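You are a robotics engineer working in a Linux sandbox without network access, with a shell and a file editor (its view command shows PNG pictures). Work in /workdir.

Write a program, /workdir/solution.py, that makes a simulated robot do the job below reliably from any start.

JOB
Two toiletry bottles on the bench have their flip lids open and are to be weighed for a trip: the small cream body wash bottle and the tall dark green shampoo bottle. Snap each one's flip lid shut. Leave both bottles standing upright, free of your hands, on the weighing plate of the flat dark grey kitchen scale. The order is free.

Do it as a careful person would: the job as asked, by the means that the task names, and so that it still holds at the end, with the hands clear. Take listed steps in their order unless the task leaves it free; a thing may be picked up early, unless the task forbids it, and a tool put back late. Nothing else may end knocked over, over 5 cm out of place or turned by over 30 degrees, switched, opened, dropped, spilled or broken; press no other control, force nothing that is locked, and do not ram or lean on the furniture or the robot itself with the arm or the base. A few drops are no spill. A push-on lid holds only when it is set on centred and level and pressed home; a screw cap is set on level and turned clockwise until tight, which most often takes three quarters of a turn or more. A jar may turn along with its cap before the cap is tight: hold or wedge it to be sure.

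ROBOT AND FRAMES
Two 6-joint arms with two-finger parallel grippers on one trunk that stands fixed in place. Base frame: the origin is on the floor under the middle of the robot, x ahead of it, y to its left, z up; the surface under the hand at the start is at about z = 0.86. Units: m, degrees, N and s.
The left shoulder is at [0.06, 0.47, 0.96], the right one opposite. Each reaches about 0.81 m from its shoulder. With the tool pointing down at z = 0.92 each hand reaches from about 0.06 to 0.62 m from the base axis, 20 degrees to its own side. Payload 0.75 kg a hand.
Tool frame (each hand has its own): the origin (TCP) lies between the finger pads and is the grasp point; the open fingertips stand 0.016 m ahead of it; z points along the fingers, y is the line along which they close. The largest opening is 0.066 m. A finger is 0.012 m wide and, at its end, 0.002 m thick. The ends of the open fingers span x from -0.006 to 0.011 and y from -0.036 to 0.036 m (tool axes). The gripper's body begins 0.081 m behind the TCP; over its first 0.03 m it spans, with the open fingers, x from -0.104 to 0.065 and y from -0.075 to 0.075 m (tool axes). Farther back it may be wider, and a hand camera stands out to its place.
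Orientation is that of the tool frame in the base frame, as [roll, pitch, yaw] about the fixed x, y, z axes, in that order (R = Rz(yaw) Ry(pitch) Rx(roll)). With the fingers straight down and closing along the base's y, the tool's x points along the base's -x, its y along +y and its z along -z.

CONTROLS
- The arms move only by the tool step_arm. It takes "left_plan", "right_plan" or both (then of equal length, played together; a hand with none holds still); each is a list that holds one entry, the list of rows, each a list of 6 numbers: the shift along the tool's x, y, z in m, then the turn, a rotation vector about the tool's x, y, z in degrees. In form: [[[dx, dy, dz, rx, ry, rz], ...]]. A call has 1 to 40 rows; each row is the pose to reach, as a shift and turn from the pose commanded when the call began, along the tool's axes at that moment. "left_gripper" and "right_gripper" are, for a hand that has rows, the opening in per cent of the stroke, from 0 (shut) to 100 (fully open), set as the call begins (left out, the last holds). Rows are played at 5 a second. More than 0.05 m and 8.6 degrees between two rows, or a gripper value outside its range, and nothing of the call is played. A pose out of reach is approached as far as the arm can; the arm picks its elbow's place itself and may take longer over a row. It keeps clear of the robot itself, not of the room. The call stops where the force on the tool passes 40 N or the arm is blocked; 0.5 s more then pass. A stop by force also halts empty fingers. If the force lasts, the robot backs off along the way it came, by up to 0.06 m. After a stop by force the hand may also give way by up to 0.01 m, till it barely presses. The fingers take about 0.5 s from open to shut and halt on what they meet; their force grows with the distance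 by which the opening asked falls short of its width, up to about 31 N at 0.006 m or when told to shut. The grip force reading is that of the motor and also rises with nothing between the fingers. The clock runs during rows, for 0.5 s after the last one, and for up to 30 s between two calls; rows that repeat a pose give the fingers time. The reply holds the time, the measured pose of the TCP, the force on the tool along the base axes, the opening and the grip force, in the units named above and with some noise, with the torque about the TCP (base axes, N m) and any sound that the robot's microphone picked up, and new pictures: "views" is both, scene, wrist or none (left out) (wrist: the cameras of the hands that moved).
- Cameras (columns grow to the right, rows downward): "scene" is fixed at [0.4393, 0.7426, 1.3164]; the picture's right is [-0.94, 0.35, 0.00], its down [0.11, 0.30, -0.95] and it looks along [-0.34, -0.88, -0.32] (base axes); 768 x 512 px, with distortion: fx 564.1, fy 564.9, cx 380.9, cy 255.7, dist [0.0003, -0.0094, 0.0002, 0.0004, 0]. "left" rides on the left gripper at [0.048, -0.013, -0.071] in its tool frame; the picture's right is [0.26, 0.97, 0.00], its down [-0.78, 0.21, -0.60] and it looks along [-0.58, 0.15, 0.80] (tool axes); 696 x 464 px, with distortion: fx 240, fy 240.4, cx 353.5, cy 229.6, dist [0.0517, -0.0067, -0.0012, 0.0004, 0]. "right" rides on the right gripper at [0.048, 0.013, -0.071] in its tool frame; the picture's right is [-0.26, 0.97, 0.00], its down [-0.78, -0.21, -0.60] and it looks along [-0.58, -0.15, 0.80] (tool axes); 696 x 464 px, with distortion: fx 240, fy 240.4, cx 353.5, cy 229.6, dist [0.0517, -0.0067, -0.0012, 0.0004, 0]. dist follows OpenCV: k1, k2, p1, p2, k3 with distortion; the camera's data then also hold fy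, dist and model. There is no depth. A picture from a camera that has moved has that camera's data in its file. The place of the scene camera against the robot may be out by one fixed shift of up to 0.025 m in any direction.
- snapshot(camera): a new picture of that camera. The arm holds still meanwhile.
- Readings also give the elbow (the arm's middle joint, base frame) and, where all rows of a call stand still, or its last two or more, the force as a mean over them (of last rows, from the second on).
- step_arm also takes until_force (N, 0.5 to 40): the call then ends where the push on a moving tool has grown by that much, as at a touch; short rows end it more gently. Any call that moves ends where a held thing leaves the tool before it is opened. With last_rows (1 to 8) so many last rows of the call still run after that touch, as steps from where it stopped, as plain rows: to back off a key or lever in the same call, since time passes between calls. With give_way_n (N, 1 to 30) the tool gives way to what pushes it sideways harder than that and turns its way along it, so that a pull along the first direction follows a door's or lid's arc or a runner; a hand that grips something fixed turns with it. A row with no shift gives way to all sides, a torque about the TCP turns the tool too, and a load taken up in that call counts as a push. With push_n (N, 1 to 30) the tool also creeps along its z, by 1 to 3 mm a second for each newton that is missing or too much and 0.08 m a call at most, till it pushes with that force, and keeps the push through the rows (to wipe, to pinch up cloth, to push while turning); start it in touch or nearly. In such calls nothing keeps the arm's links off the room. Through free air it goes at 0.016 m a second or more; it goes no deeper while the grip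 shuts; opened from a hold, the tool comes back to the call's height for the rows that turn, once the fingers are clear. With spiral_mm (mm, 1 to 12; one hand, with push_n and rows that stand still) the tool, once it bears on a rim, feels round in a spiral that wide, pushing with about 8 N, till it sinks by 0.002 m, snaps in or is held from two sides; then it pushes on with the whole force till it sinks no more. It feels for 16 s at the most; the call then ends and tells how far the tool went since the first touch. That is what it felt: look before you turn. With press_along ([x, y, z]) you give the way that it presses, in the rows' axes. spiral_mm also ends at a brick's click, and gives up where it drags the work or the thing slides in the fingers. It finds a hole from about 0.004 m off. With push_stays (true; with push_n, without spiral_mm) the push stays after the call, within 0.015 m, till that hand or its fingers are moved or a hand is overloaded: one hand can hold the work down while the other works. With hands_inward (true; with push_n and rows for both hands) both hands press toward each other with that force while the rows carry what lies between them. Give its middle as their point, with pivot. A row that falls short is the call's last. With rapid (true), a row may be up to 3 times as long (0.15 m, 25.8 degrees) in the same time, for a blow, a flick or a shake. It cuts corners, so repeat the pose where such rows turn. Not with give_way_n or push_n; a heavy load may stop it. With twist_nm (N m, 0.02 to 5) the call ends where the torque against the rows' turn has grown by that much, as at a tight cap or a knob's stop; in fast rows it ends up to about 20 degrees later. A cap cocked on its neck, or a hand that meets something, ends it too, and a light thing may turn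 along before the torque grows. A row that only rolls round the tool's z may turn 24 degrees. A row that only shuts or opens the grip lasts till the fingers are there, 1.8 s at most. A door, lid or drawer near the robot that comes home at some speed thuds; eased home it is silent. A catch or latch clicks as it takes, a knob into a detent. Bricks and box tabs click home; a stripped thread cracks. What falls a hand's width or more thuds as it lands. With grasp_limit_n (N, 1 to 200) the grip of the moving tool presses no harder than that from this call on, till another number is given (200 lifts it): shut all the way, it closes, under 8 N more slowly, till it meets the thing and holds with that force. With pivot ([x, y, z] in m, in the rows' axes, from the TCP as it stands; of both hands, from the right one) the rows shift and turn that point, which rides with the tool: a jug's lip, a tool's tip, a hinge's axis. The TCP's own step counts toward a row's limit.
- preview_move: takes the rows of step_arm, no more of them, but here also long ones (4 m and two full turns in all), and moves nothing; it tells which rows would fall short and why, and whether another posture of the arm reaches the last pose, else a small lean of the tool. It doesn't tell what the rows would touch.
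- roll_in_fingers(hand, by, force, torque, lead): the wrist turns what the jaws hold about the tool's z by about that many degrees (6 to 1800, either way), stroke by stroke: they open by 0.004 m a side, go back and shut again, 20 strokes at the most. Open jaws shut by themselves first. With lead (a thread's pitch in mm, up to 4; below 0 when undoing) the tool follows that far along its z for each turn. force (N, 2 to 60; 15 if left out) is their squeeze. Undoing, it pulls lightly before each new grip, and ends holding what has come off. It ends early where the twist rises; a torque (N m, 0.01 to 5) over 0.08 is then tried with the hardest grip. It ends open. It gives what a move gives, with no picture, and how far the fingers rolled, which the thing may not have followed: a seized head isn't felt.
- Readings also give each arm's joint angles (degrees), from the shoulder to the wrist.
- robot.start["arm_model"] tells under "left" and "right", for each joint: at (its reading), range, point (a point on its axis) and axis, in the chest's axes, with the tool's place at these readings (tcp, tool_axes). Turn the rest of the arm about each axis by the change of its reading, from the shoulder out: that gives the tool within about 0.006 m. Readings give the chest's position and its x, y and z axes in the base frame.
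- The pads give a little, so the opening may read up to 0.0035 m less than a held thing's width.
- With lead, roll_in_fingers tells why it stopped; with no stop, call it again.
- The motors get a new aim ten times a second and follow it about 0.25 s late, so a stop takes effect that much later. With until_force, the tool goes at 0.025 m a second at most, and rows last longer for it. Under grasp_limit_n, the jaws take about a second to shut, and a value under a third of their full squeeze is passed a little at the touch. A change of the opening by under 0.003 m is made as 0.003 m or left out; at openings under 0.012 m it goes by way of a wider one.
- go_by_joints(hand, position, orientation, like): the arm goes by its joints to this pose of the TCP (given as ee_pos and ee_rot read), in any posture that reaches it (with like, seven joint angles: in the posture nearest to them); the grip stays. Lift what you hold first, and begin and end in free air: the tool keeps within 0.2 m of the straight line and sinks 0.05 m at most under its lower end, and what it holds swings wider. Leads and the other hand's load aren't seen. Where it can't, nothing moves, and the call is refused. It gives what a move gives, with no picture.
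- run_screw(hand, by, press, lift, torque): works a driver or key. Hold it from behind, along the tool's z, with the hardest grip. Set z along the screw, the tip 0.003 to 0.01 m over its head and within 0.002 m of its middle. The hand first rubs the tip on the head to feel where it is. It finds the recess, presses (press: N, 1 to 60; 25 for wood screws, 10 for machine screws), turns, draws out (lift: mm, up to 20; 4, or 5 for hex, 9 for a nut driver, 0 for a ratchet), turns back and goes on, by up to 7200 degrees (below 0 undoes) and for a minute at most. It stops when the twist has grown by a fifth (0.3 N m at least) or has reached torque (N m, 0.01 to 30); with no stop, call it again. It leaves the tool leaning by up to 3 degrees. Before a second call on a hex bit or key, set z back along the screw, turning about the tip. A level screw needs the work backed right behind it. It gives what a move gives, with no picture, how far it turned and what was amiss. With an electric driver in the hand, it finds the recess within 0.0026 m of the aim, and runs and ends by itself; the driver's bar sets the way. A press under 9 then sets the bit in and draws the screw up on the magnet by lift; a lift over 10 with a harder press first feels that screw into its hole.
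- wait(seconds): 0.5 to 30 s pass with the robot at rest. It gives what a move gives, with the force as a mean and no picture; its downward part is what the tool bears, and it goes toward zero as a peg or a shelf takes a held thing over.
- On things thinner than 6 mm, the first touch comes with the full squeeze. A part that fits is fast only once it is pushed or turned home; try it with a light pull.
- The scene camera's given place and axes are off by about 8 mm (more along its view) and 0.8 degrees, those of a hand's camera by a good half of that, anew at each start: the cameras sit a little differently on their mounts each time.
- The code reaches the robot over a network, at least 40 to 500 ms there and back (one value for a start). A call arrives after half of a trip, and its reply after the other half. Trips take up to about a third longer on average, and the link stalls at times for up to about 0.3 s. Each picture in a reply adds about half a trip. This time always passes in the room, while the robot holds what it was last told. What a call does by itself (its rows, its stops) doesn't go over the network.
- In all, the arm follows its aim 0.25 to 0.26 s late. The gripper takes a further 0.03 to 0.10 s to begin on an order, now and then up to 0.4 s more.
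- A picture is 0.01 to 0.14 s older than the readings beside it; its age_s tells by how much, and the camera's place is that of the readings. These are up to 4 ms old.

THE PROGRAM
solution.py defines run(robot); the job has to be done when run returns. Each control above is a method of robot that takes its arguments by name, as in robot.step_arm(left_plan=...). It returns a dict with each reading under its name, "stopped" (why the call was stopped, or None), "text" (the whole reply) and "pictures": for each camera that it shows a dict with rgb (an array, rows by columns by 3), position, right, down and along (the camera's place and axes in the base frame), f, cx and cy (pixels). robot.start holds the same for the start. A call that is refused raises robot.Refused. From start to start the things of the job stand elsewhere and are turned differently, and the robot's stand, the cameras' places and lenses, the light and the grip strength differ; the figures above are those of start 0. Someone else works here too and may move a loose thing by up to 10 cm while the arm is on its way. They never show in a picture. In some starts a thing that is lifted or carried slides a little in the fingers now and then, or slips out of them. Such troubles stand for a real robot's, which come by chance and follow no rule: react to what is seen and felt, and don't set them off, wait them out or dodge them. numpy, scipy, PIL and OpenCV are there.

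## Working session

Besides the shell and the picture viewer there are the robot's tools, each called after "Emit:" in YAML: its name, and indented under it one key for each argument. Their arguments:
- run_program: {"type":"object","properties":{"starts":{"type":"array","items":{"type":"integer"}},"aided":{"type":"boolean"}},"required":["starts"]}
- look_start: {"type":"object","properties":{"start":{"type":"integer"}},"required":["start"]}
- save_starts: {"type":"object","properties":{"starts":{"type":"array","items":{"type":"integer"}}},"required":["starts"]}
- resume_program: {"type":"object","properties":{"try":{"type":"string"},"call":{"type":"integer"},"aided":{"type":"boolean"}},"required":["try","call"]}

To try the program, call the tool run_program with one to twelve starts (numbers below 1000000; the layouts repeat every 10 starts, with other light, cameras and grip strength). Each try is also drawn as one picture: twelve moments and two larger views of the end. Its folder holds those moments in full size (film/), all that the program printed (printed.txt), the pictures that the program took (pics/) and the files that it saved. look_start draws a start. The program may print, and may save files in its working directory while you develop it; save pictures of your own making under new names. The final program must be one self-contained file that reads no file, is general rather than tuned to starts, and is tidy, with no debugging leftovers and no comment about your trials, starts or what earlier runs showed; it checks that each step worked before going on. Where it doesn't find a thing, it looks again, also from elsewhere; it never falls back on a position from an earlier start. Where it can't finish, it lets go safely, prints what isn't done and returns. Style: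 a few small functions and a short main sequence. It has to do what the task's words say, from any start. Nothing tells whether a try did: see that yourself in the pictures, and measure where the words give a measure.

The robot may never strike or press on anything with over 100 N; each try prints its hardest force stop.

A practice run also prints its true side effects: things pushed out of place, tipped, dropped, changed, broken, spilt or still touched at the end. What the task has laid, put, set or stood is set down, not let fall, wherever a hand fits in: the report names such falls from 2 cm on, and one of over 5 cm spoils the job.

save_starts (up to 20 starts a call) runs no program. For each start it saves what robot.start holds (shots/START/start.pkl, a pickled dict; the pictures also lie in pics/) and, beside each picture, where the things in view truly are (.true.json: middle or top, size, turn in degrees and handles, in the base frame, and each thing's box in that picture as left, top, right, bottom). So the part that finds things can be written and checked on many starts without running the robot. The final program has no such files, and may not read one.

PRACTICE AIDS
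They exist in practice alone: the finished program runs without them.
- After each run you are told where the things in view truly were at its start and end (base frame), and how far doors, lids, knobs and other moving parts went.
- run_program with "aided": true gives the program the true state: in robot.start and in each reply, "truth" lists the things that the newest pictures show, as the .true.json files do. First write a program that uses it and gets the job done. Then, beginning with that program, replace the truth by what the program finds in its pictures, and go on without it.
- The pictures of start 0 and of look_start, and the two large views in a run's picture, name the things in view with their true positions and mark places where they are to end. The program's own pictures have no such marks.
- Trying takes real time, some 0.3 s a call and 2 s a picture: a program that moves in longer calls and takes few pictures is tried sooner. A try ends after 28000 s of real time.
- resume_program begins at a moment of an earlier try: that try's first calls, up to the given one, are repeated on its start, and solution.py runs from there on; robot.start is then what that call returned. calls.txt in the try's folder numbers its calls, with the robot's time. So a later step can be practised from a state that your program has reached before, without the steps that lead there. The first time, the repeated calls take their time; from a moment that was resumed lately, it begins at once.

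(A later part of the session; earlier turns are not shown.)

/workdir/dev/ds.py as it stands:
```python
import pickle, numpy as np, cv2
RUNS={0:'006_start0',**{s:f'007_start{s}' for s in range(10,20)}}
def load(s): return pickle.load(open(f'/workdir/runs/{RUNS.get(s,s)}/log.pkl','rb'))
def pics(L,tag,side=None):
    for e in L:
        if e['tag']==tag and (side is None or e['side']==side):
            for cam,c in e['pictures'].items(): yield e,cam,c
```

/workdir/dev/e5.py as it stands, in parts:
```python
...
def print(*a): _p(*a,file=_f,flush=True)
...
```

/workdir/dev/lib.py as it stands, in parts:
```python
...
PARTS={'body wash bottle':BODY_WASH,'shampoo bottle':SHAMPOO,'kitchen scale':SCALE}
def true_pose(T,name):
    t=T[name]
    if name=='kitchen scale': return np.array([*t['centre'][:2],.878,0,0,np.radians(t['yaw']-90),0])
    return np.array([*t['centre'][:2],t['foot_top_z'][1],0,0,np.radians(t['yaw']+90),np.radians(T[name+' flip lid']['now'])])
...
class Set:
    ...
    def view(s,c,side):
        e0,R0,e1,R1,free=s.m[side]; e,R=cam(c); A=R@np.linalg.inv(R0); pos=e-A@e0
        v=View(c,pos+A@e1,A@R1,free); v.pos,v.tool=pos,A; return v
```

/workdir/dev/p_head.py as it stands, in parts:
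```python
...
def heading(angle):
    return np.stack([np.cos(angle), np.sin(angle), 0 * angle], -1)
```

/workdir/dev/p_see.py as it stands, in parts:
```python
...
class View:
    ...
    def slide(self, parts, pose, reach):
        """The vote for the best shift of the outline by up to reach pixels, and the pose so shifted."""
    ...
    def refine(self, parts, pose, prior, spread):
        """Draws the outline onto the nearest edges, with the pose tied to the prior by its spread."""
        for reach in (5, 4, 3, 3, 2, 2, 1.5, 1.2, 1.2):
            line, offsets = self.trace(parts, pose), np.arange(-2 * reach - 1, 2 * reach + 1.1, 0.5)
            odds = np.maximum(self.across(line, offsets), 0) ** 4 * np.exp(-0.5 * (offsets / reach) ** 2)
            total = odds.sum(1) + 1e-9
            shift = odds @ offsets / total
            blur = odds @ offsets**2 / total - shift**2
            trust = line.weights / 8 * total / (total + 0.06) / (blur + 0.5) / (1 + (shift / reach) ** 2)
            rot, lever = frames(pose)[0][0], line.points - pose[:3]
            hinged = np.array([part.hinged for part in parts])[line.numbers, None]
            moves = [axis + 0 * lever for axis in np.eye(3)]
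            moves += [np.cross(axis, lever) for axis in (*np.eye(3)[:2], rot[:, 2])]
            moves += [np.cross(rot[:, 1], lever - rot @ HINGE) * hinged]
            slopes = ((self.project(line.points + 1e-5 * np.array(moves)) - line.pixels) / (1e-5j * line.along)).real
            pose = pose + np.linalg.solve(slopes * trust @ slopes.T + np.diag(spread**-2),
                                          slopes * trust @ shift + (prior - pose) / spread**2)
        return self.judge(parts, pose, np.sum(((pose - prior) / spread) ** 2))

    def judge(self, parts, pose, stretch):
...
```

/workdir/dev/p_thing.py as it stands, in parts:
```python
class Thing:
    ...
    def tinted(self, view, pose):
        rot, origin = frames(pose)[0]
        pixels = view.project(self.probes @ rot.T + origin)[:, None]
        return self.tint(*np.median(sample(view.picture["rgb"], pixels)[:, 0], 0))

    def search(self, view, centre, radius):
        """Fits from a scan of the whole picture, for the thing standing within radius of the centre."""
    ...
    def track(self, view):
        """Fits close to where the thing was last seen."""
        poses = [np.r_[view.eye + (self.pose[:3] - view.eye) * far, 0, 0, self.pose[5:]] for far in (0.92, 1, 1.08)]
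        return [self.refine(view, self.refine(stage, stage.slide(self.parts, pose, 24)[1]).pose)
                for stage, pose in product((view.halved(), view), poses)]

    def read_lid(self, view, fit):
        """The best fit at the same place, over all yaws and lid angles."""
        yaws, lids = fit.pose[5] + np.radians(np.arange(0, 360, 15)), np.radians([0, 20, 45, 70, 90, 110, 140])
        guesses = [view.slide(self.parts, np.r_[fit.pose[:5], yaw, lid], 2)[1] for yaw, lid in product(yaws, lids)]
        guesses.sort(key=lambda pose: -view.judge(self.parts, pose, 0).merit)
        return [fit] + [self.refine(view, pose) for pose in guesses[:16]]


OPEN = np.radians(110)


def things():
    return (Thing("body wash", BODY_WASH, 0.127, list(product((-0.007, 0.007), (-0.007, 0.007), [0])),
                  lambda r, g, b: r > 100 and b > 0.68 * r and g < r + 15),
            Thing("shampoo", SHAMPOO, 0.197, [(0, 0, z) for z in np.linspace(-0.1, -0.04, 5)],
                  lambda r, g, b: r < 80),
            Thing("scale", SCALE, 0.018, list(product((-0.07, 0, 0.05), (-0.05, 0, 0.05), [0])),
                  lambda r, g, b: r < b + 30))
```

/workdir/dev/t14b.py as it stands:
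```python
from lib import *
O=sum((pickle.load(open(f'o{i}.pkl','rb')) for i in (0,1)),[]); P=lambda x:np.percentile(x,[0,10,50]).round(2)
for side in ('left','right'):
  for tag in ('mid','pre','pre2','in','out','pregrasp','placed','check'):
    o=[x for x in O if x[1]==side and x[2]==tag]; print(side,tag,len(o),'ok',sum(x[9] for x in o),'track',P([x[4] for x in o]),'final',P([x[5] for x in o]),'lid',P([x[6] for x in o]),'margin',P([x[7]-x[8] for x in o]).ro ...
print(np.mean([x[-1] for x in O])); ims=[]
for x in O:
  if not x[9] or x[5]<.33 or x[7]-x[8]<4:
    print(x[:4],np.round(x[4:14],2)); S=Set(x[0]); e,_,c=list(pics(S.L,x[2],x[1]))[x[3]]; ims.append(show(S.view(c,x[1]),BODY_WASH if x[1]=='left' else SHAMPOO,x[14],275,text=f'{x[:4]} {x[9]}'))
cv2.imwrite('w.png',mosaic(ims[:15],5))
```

```bash
cd /workdir/dev; python - <<'E'
s=open('p_see.py').read()
s=s.replace("""                                          slopes * trust @ shift + (prior - pose) / spread**2)
""","""                                          slopes * trust @ shift + (prior - pose) / spread**2)
            pose[6] = np.clip(pose[6], 0, np.radians(150))
""")
open('p_see.py','w').write(s)
s=open('p_thing.py').read()
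a=s.index('    def read_lid'); b=s.index('OPEN = ')
s=s[:a]+'''    def read_lid(self, view, fit):
        """Fits at about the same place, over all yaws and lid angles."""
        fits, yaws = [fit], fit.pose[5] + np.radians(np.arange(0, 360, 15))
        for lid in np.radians([0, 20, 45, 70, 90, 110, 140]):
            guesses = [view.slide(self.parts, np.r_[fit.pose[:5], yaw, lid], 14) for yaw in yaws]
            fits += [self.refine(view, pose) for _, pose in sorted(guesses, key=lambda g: -g[0])[:6]]
        return fits


'''+s[b:]
open('p_thing.py','w').write(s)
E
export OMP_NUM_THREADS=1 OPENBLAS_NUM_THREADS=1; (python t14.py 0 & python t14.py 1; wait); python t14b.py
```

```text
left mid 22 ok 18 track [0.23 0.26 0.4 ] final [0.36 0.38 0.49] lid [0.21 0.3  0.38] margin [-38.  -4.  60.] dlid 110.0
left pre 11 ok 11 track [0.38 0.39 0.46] final [0.37 0.39 0.47] lid [0.25 0.27 0.4 ] margin [ 17.  64. 133.] dlid 1.5
left pre2 11 ok 11 track [0.37 0.38 0.47] final [0.37 0.38 0.46] lid [0.24 0.29 0.46] margin [ 95. 107. 144.] dlid 1.3
left in 11 ok 11 track [0.39 0.4  0.46] final [0.39 0.39 0.46] lid [0.38 0.47 0.5 ] margin [168. 168. 213.] dlid 0.5
left out 11 ok 11 track [0.27 0.3  0.39] final [0.34 0.36 0.45] lid [0.45 0.45 0.48] margin [ 88. 111. 141.] dlid 0.8
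left pregrasp 11 ok 11 track [0.39 0.42 0.44] final [0.39 0.42 0.44] lid [0.3  0.39 0.52] margin [ 58.  77. 113.] dlid 2.1
left placed 11 ok 11 track [0.05 0.42 0.47] final [0.05 0.42 0.47] lid [0.05 0.43 0.5 ] margin [  0.  27. 129.] dlid 1.0
left check 11 ok 11 track [0.05 0.26 0.43] final [0.05 0.26 0.41] lid [0.05 0.38 0.44] margin [ 0.  8. 33.] dlid 1.7
right mid 22 ok 22 track [0.24 0.25 0.35] final [0.28 0.33 0.43] lid [0.17 0.23 0.38] margin [11. 33. 62.] dlid 8.1
right pre 11 ok 11 track [0.38 0.44 0.47] final [0.38 0.44 0.47] lid [0.3  0.35 0.43] margin [ 85. 100. 117.] dlid 0.9
right pre2 11 ok 11 track [0.36 0.4  0.49] final [0.36 0.4  0.48] lid [0.31 0.43 0.5 ] margin [123. 124. 159.] dlid 1.2
right in 11 ok 11 track [0.39 0.47 0.5 ] final [0.39 0.47 0.5 ] lid [0.33 0.42 0.47] margin [140. 148. 209.] dlid 0.8
right out 11 ok 11 track [0.27 0.31 0.4 ] final [0.31 0.43 0.46] lid [0.4  0.4  0.48] margin [120. 137. 189.] dlid 0.8
right pregrasp 11 ok 11 track [0.46 0.48 0.49] final [0.48 0.48 0.49] lid [0.43 0.45 0.52] margin [ 22.  24. 134.] dlid 2.1
right placed 11 ok 11 track [0.45 0.49 0.51] final [0.45 0.49 0.51] lid [0.45 0.46 0.51] margin [ 29.  31. 121.] dlid 1.2
right check 11 ok 10 track [0.26 0.26 0.38] final [0.25 0.26 0.37] lid [0.19 0.25 0.31] margin [-3.  8. 32.] dlid 17.8
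0.5790349558146313
(0, 'left', 'mid', 1) [ 2.6000e-01  3.9000e-01  5.0000e-01  1.2827e+02  1.6632e+02  0.0000e+00
  1.1000e+02  3.5410e+01 -1.1000e+02  2.0000e-02]
(0, 'left', 'placed', 0) [  0.05   0.05   0.05   0.     0.     1.    -0.   -14.16   0.     0.03]
(0, 'left', 'check', 0) [ 0.05  0.05  0.05  0.    0.    1.   -0.   -5.87  0.    0.04]
(11, 'left', 'mid', 0) [2.7000e-01 3.6000e-01 5.5000e-01 1.5890e+02 1.5971e+02 0.0000e+00
 1.1000e+02 1.3500e+00 3.0750e+01 1.0000e-02]
(11, 'left', 'check', 0) [ 2.6000e-01  2.6000e-01  4.5000e-01  1.2582e+02  1.1732e+02  1.0000e+00
 -0.0000e+00  3.9200e+00  0.0000e+00  1.0000e-02]
(15, 'left', 'check', 0) [ 2.9000e-01  3.2000e-01  4.5000e-01  1.7486e+02  1.4332e+02  1.0000e+00
 -0.0000e+00 -1.3900e+00  1.6700e+00  1.0000e-02]
(10, 'right', 'mid', 1) [ 2.4000e-01  2.8000e-01  3.5000e-01  1.5355e+02  1.0808e+02  1.0000e+00
  1.1000e+02  5.7200e+00 -7.5600e+00  1.0000e-02]
(10, 'right', 'check', 0) [ 2.6000e-01  2.6000e-01  3.1000e-01  1.1087e+02  9.0410e+01  1.0000e+00
 -0.0000e+00  4.2100e+00  1.0100e+00  2.0000e-02]
(12, 'left', 'mid', 0) [ 3.7000e-01  4.9000e-01  3.1000e-01  2.0149e+02  2.0606e+02  0.0000e+00
  1.1000e+02 -6.4600e+00  4.0000e+01  1.0000e-02]
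(12, 'left', 'mid', 1) [ 2.9000e-01  5.1000e-01  3.4000e-01  2.2411e+02  2.3667e+02  0.0000e+00
  1.1000e+02 -8.9000e-01  3.8400e+01  1.0000e-02]
(12, 'right', 'mid', 1) [ 2.7000e-01  2.9000e-01  1.7000e-01  1.1609e+02  1.0509e+02  1.0000e+00
  1.1000e+02 -1.4710e+01 -3.5400e+00  1.0000e-02]
(12, 'right', 'check', 0) [ 2.6000e-01  2.9000e-01  1.9000e-01  1.0022e+02  1.0303e+02  0.0000e+00
 -0.0000e+00 -1.7721e+02  1.7790e+01  1.0000e-02]
(14, 'right', 'check', 0) [ 2.600e-01  2.500e-01  4.100e-01  1.349e+02  7.965e+01  1.000e+00
  0.000e+00 -4.900e-01  0.000e+00  1.000e-02]
(18, 'right', 'mid', 1) [  0.32   0.32   0.42 243.77 143.48   1.   110.     1.06  -1.72   0.  ]
(18, 'right', 'out', 0) [ 3.1000e-01  3.1000e-01  5.0000e-01  3.6590e+02  1.7029e+02  1.0000e+00
  0.0000e+00 -3.1000e+00  0.0000e+00  0.0000e+00]
```

View /workdir/dev/w.png

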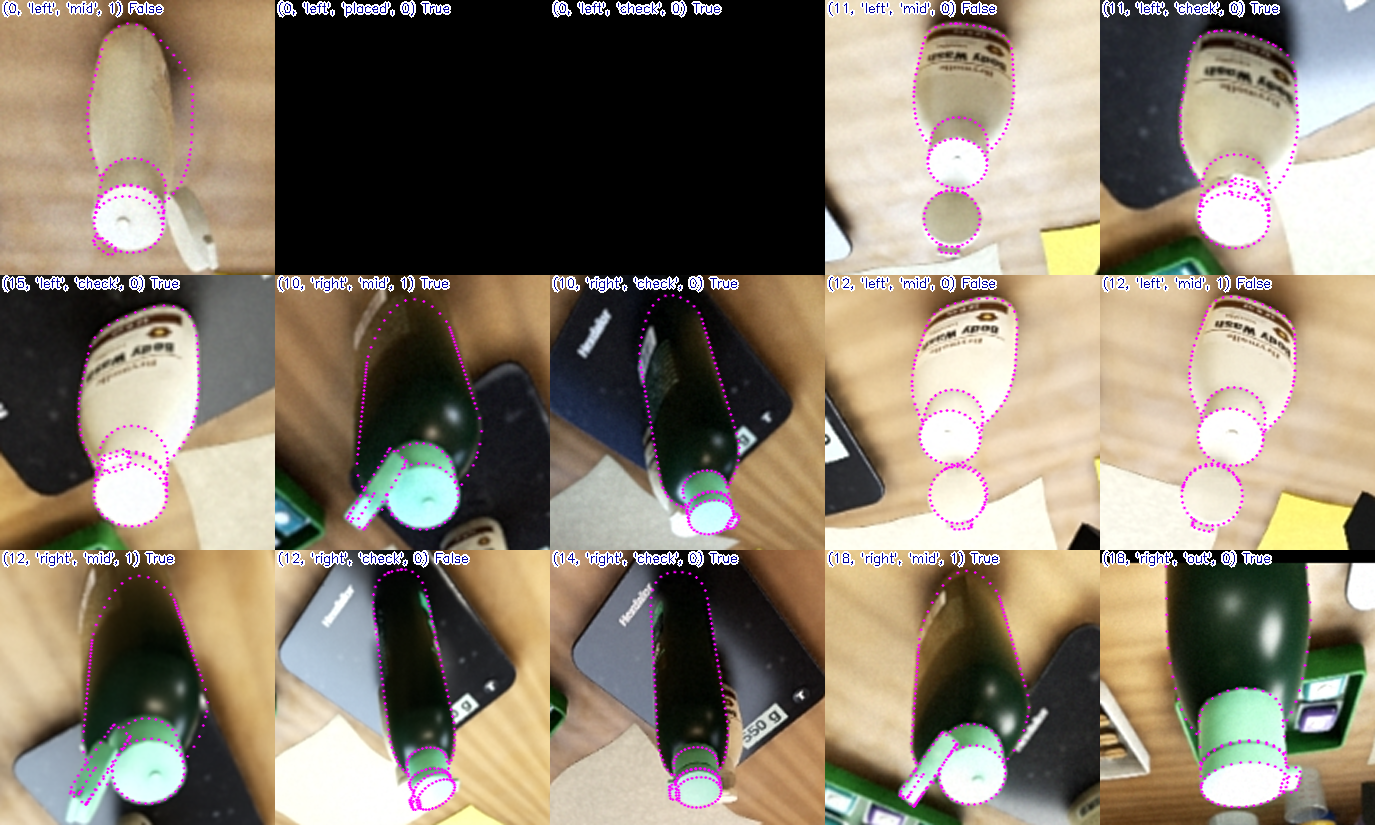

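```bash
cd /workdir/dev; cat > t15.py <<'E'
from lib import *
TH=dict(zip(PARTS,things())); rng=np.random.default_rng(2); out=[]
for s in list(RUNS)[1:][int(sys.argv[1])::2]:
  S=Set(s)
  for side,name in (('left','body wash bottle'),('right','shampoo bottle'),('left','kitchen scale'),('right','kitchen scale')):
    for tag in (('scale',) if 'scale' in name else ('mid','pre','pre2','pregrasp','check')):
      for j,(e,_,c) in enumerate(pics(S.L,tag,side)):
        v=S.view(c,side); th=TH[name]; p0=true_pose(e['truth'],name); th.floor=p0[2]-th.height
        th.pose=p0+np.r_[rng.uniform(.03,.1)*heading(np.array(rng.uniform(0,6.3))),0,0,rng.normal(0,.15),0]
        t=time.time(); f=max(th.track(v),key=lambda f:f.match); t1=time.time()
        F=th.search(v,th.pose[:3],.15); t2=time.time(); g=max(F,key=lambda f:f.match) if F else f
        err=lambda f:np.linalg.norm((f.pose-p0)[:3])
        out.append((s,side,tag,j,f.match,err(f),th.tinted(v,f.pose),g.match,err(g),max([h.match for h in F if err(h)>.04],default=0),t2-t1,g.shown))
pickle.dump(out,open(f'o{sys.argv[1]}.pkl','wb'))
E
cat > t15b.py <<'E'
from lib import *
O=sum((pickle.load(open(f'o{i}.pkl','rb')) for i in (0,1)),[]); R=lambda x:np.sort(np.round(x,2)).tolist()
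for side in ('left','right'):
  for tag in ('scale','mid','pre','pre2','pregrasp','check'):
    o=[x for x in O if x[1]==side and x[2]==tag]
    print(side,tag,len(o),'track false tinted',R([x[4] for x in o if x[5]>.03 and x[6]])[-3:],'untinted',R([x[4] for x in o if x[5]>.03 and not x[6]])[-2:],'| search ok',sum(x[8]<.035 for x in o),R([x[7] for x in o if x[8]<.035])[:3],'false',R([x[9] for x in o])[-3:],'t',np.mean([x[10] for x in o]).round(1))
E
export OMP_NUM_THREADS=1 OPENBLAS_NUM_THREADS=1; (python t15.py 0 & python t15.py 1; wait); python t15b.py
python - <<'E'
import json,glob,collections
c=collections.Counter()
for s in range(10):
    for f in glob.glob(f'/workdir/shots/{s}/pics/*scene.true.json'):
        j=json.load(open(f)); L=j if isinstance(j,list) else j.get('things',j)
        print(s,[t['name'] for t in L])
E
```

```text
left scale 20 track false tinted [0.12, 0.14, 0.21] untinted [] | search ok 19 [0.47, 0.47, 0.49] false [0.24, 0.27, 0.27] t 0.4
left mid 20 track false tinted [0.14] untinted [0.1, 0.14] | search ok 20 [0.34, 0.38, 0.41] false [0.25, 0.27, 0.32] t 2.0
left pre 10 track false tinted [0.17, 0.2, 0.22] untinted [] | search ok 10 [0.38, 0.41, 0.41] false [0.26, 0.27, 0.35] t 2.2
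left pre2 10 track false tinted [0.11, 0.17, 0.18] untinted [0.18, 0.19] | search ok 10 [0.39, 0.4, 0.44] false [0.2, 0.23, 0.24] t 2.6
left pregrasp 10 track false tinted [0.11] untinted [0.19, 0.19] | search ok 10 [0.36, 0.36, 0.37] false [0.2, 0.22, 0.3] t 2.5
left check 10 track false tinted [0.13, 0.18, 0.25] untinted [0.18] | search ok 10 [0.36, 0.4, 0.4] false [0.24, 0.24, 0.25] t 1.7
right scale 20 track false tinted [0.17, 0.22, 0.26] untinted [0.17] | search ok 20 [0.22, 0.24, 0.27] false [0.22, 0.24, 0.24] t 0.4
right mid 20 track false tinted [0.11, 0.11, 0.14] untinted [0.16, 0.16] | search ok 20 [0.33, 0.37, 0.39] false [0.19, 0.23, 0.25] t 2.1
right pre 10 track false tinted [0.16, 0.19, 0.21] untinted [0.17, 0.17] | search ok 10 [0.38, 0.46, 0.47] false [0.25, 0.25, 0.29] t 2.2
right pre2 10 track false tinted [0.14, 0.18, 0.19] untinted [0.14, 0.16] | search ok 10 [0.4, 0.41, 0.45] false [0.19, 0.19, 0.2] t 2.4
right pregrasp 10 track false tinted [0.14, 0.15, 0.17] untinted [0.16, 0.16] | search ok 10 [0.31, 0.31, 0.41] false [0.21, 0.21, 0.22] t 2.5
right check 10 track false tinted [0.14, 0.18, 0.18] untinted [0.13, 0.14] | search ok 10 [0.25, 0.25, 0.28] false [0.24, 0.24, 0.25] t 1.8
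0 ['body wash bottle flip lid', 'body wash bottle', 'kitchen scale pan', 'shampoo bottle flip lid', 'shampoo bottle', 'kitchen scale tare button', 'clothespin jaw', 'clothespin', 'kitchen scale', 'clothespin jaw', 'clothespin', 'clothespin jaw', 'clothespin jaw', 'clothespin', 'clothespin', 'peg tray']
1 ['body wash bottle flip lid', 'body wash bottle', 'kitchen scale pan', 'shampoo bottle flip lid', 'shampoo bottle', 'kitchen scale tare button', 'clothespin', 'kitchen scale', 'clothespin jaw', 'clothespin', 'clothespin jaw', 'clothespin', 'clothespin jaw', 'peg tray']
2 ['body wash bottle flip lid', 'body wash bottle', 'kitchen scale pan', 'shampoo bottle flip lid', 'shampoo bottle', 'kitchen scale tare button', 'clothespin', 'kitchen scale', 'clothespin jaw', 'clothespin', 'clothespin jaw', 'clothespin', 'clothespin', 'peg tray', 'clothespin jaw', 'clothespin jaw']
3 ['body wash bottle flip lid', 'body wash bottle', 'kitchen scale pan', 'shampoo bottle flip lid', 'shampoo bottle', 'kitchen scale tare button', 'kitchen scale', 'clothespin jaw', 'clothespin', 'clothespin jaw']
4 ['body wash bottle flip lid', 'body wash bottle', 'kitchen scale pan', 'shampoo bottle flip lid', 'shampoo bottle', 'kitchen scale tare button', 'clothespin jaw', 'clothespin', 'clothespin jaw', 'clothespin', 'clothespin jaw', 'clothespin', 'clothespin jaw', 'clothespin', 'clothespin jaw', 'kitchen scale']
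5 ['body wash bottle flip lid', 'body wash bottle', 'kitchen scale pan', 'shampoo bottle flip lid', 'shampoo bottle', 'kitchen scale tare button', 'kitchen scale', 'clothespin jaw', 'clothespin', 'clothespin jaw', 'clothespin', 'clothespin jaw', 'clothespin jaw', 'clothespin', 'clothespin', 'peg tray']
6 ['body wash bottle flip lid', 'body wash bottle', 'kitchen scale pan', 'shampoo bottle flip lid', 'shampoo bottle']
7 ['body wash bottle flip lid', 'body wash bottle', 'kitchen scale pan', 'shampoo bottle flip lid', 'shampoo bottle', 'kitchen scale tare button', 'kitchen scale', 'clothespin jaw', 'clothespin', 'clothespin jaw', 'clothespin', 'clothespin jaw', 'clothespin']
8 ['body wash bottle flip lid', 'body wash bottle', 'kitchen scale pan', 'shampoo bottle flip lid', 'shampoo bottle', 'kitchen scale tare button', 'kitchen scale']
9 ['body wash bottle flip lid', 'body wash bottle', 'kitchen scale pan', 'shampoo bottle flip lid', 'shampoo bottle', 'kitchen scale tare button', 'kitchen scale', 'clothespin jaw']
```

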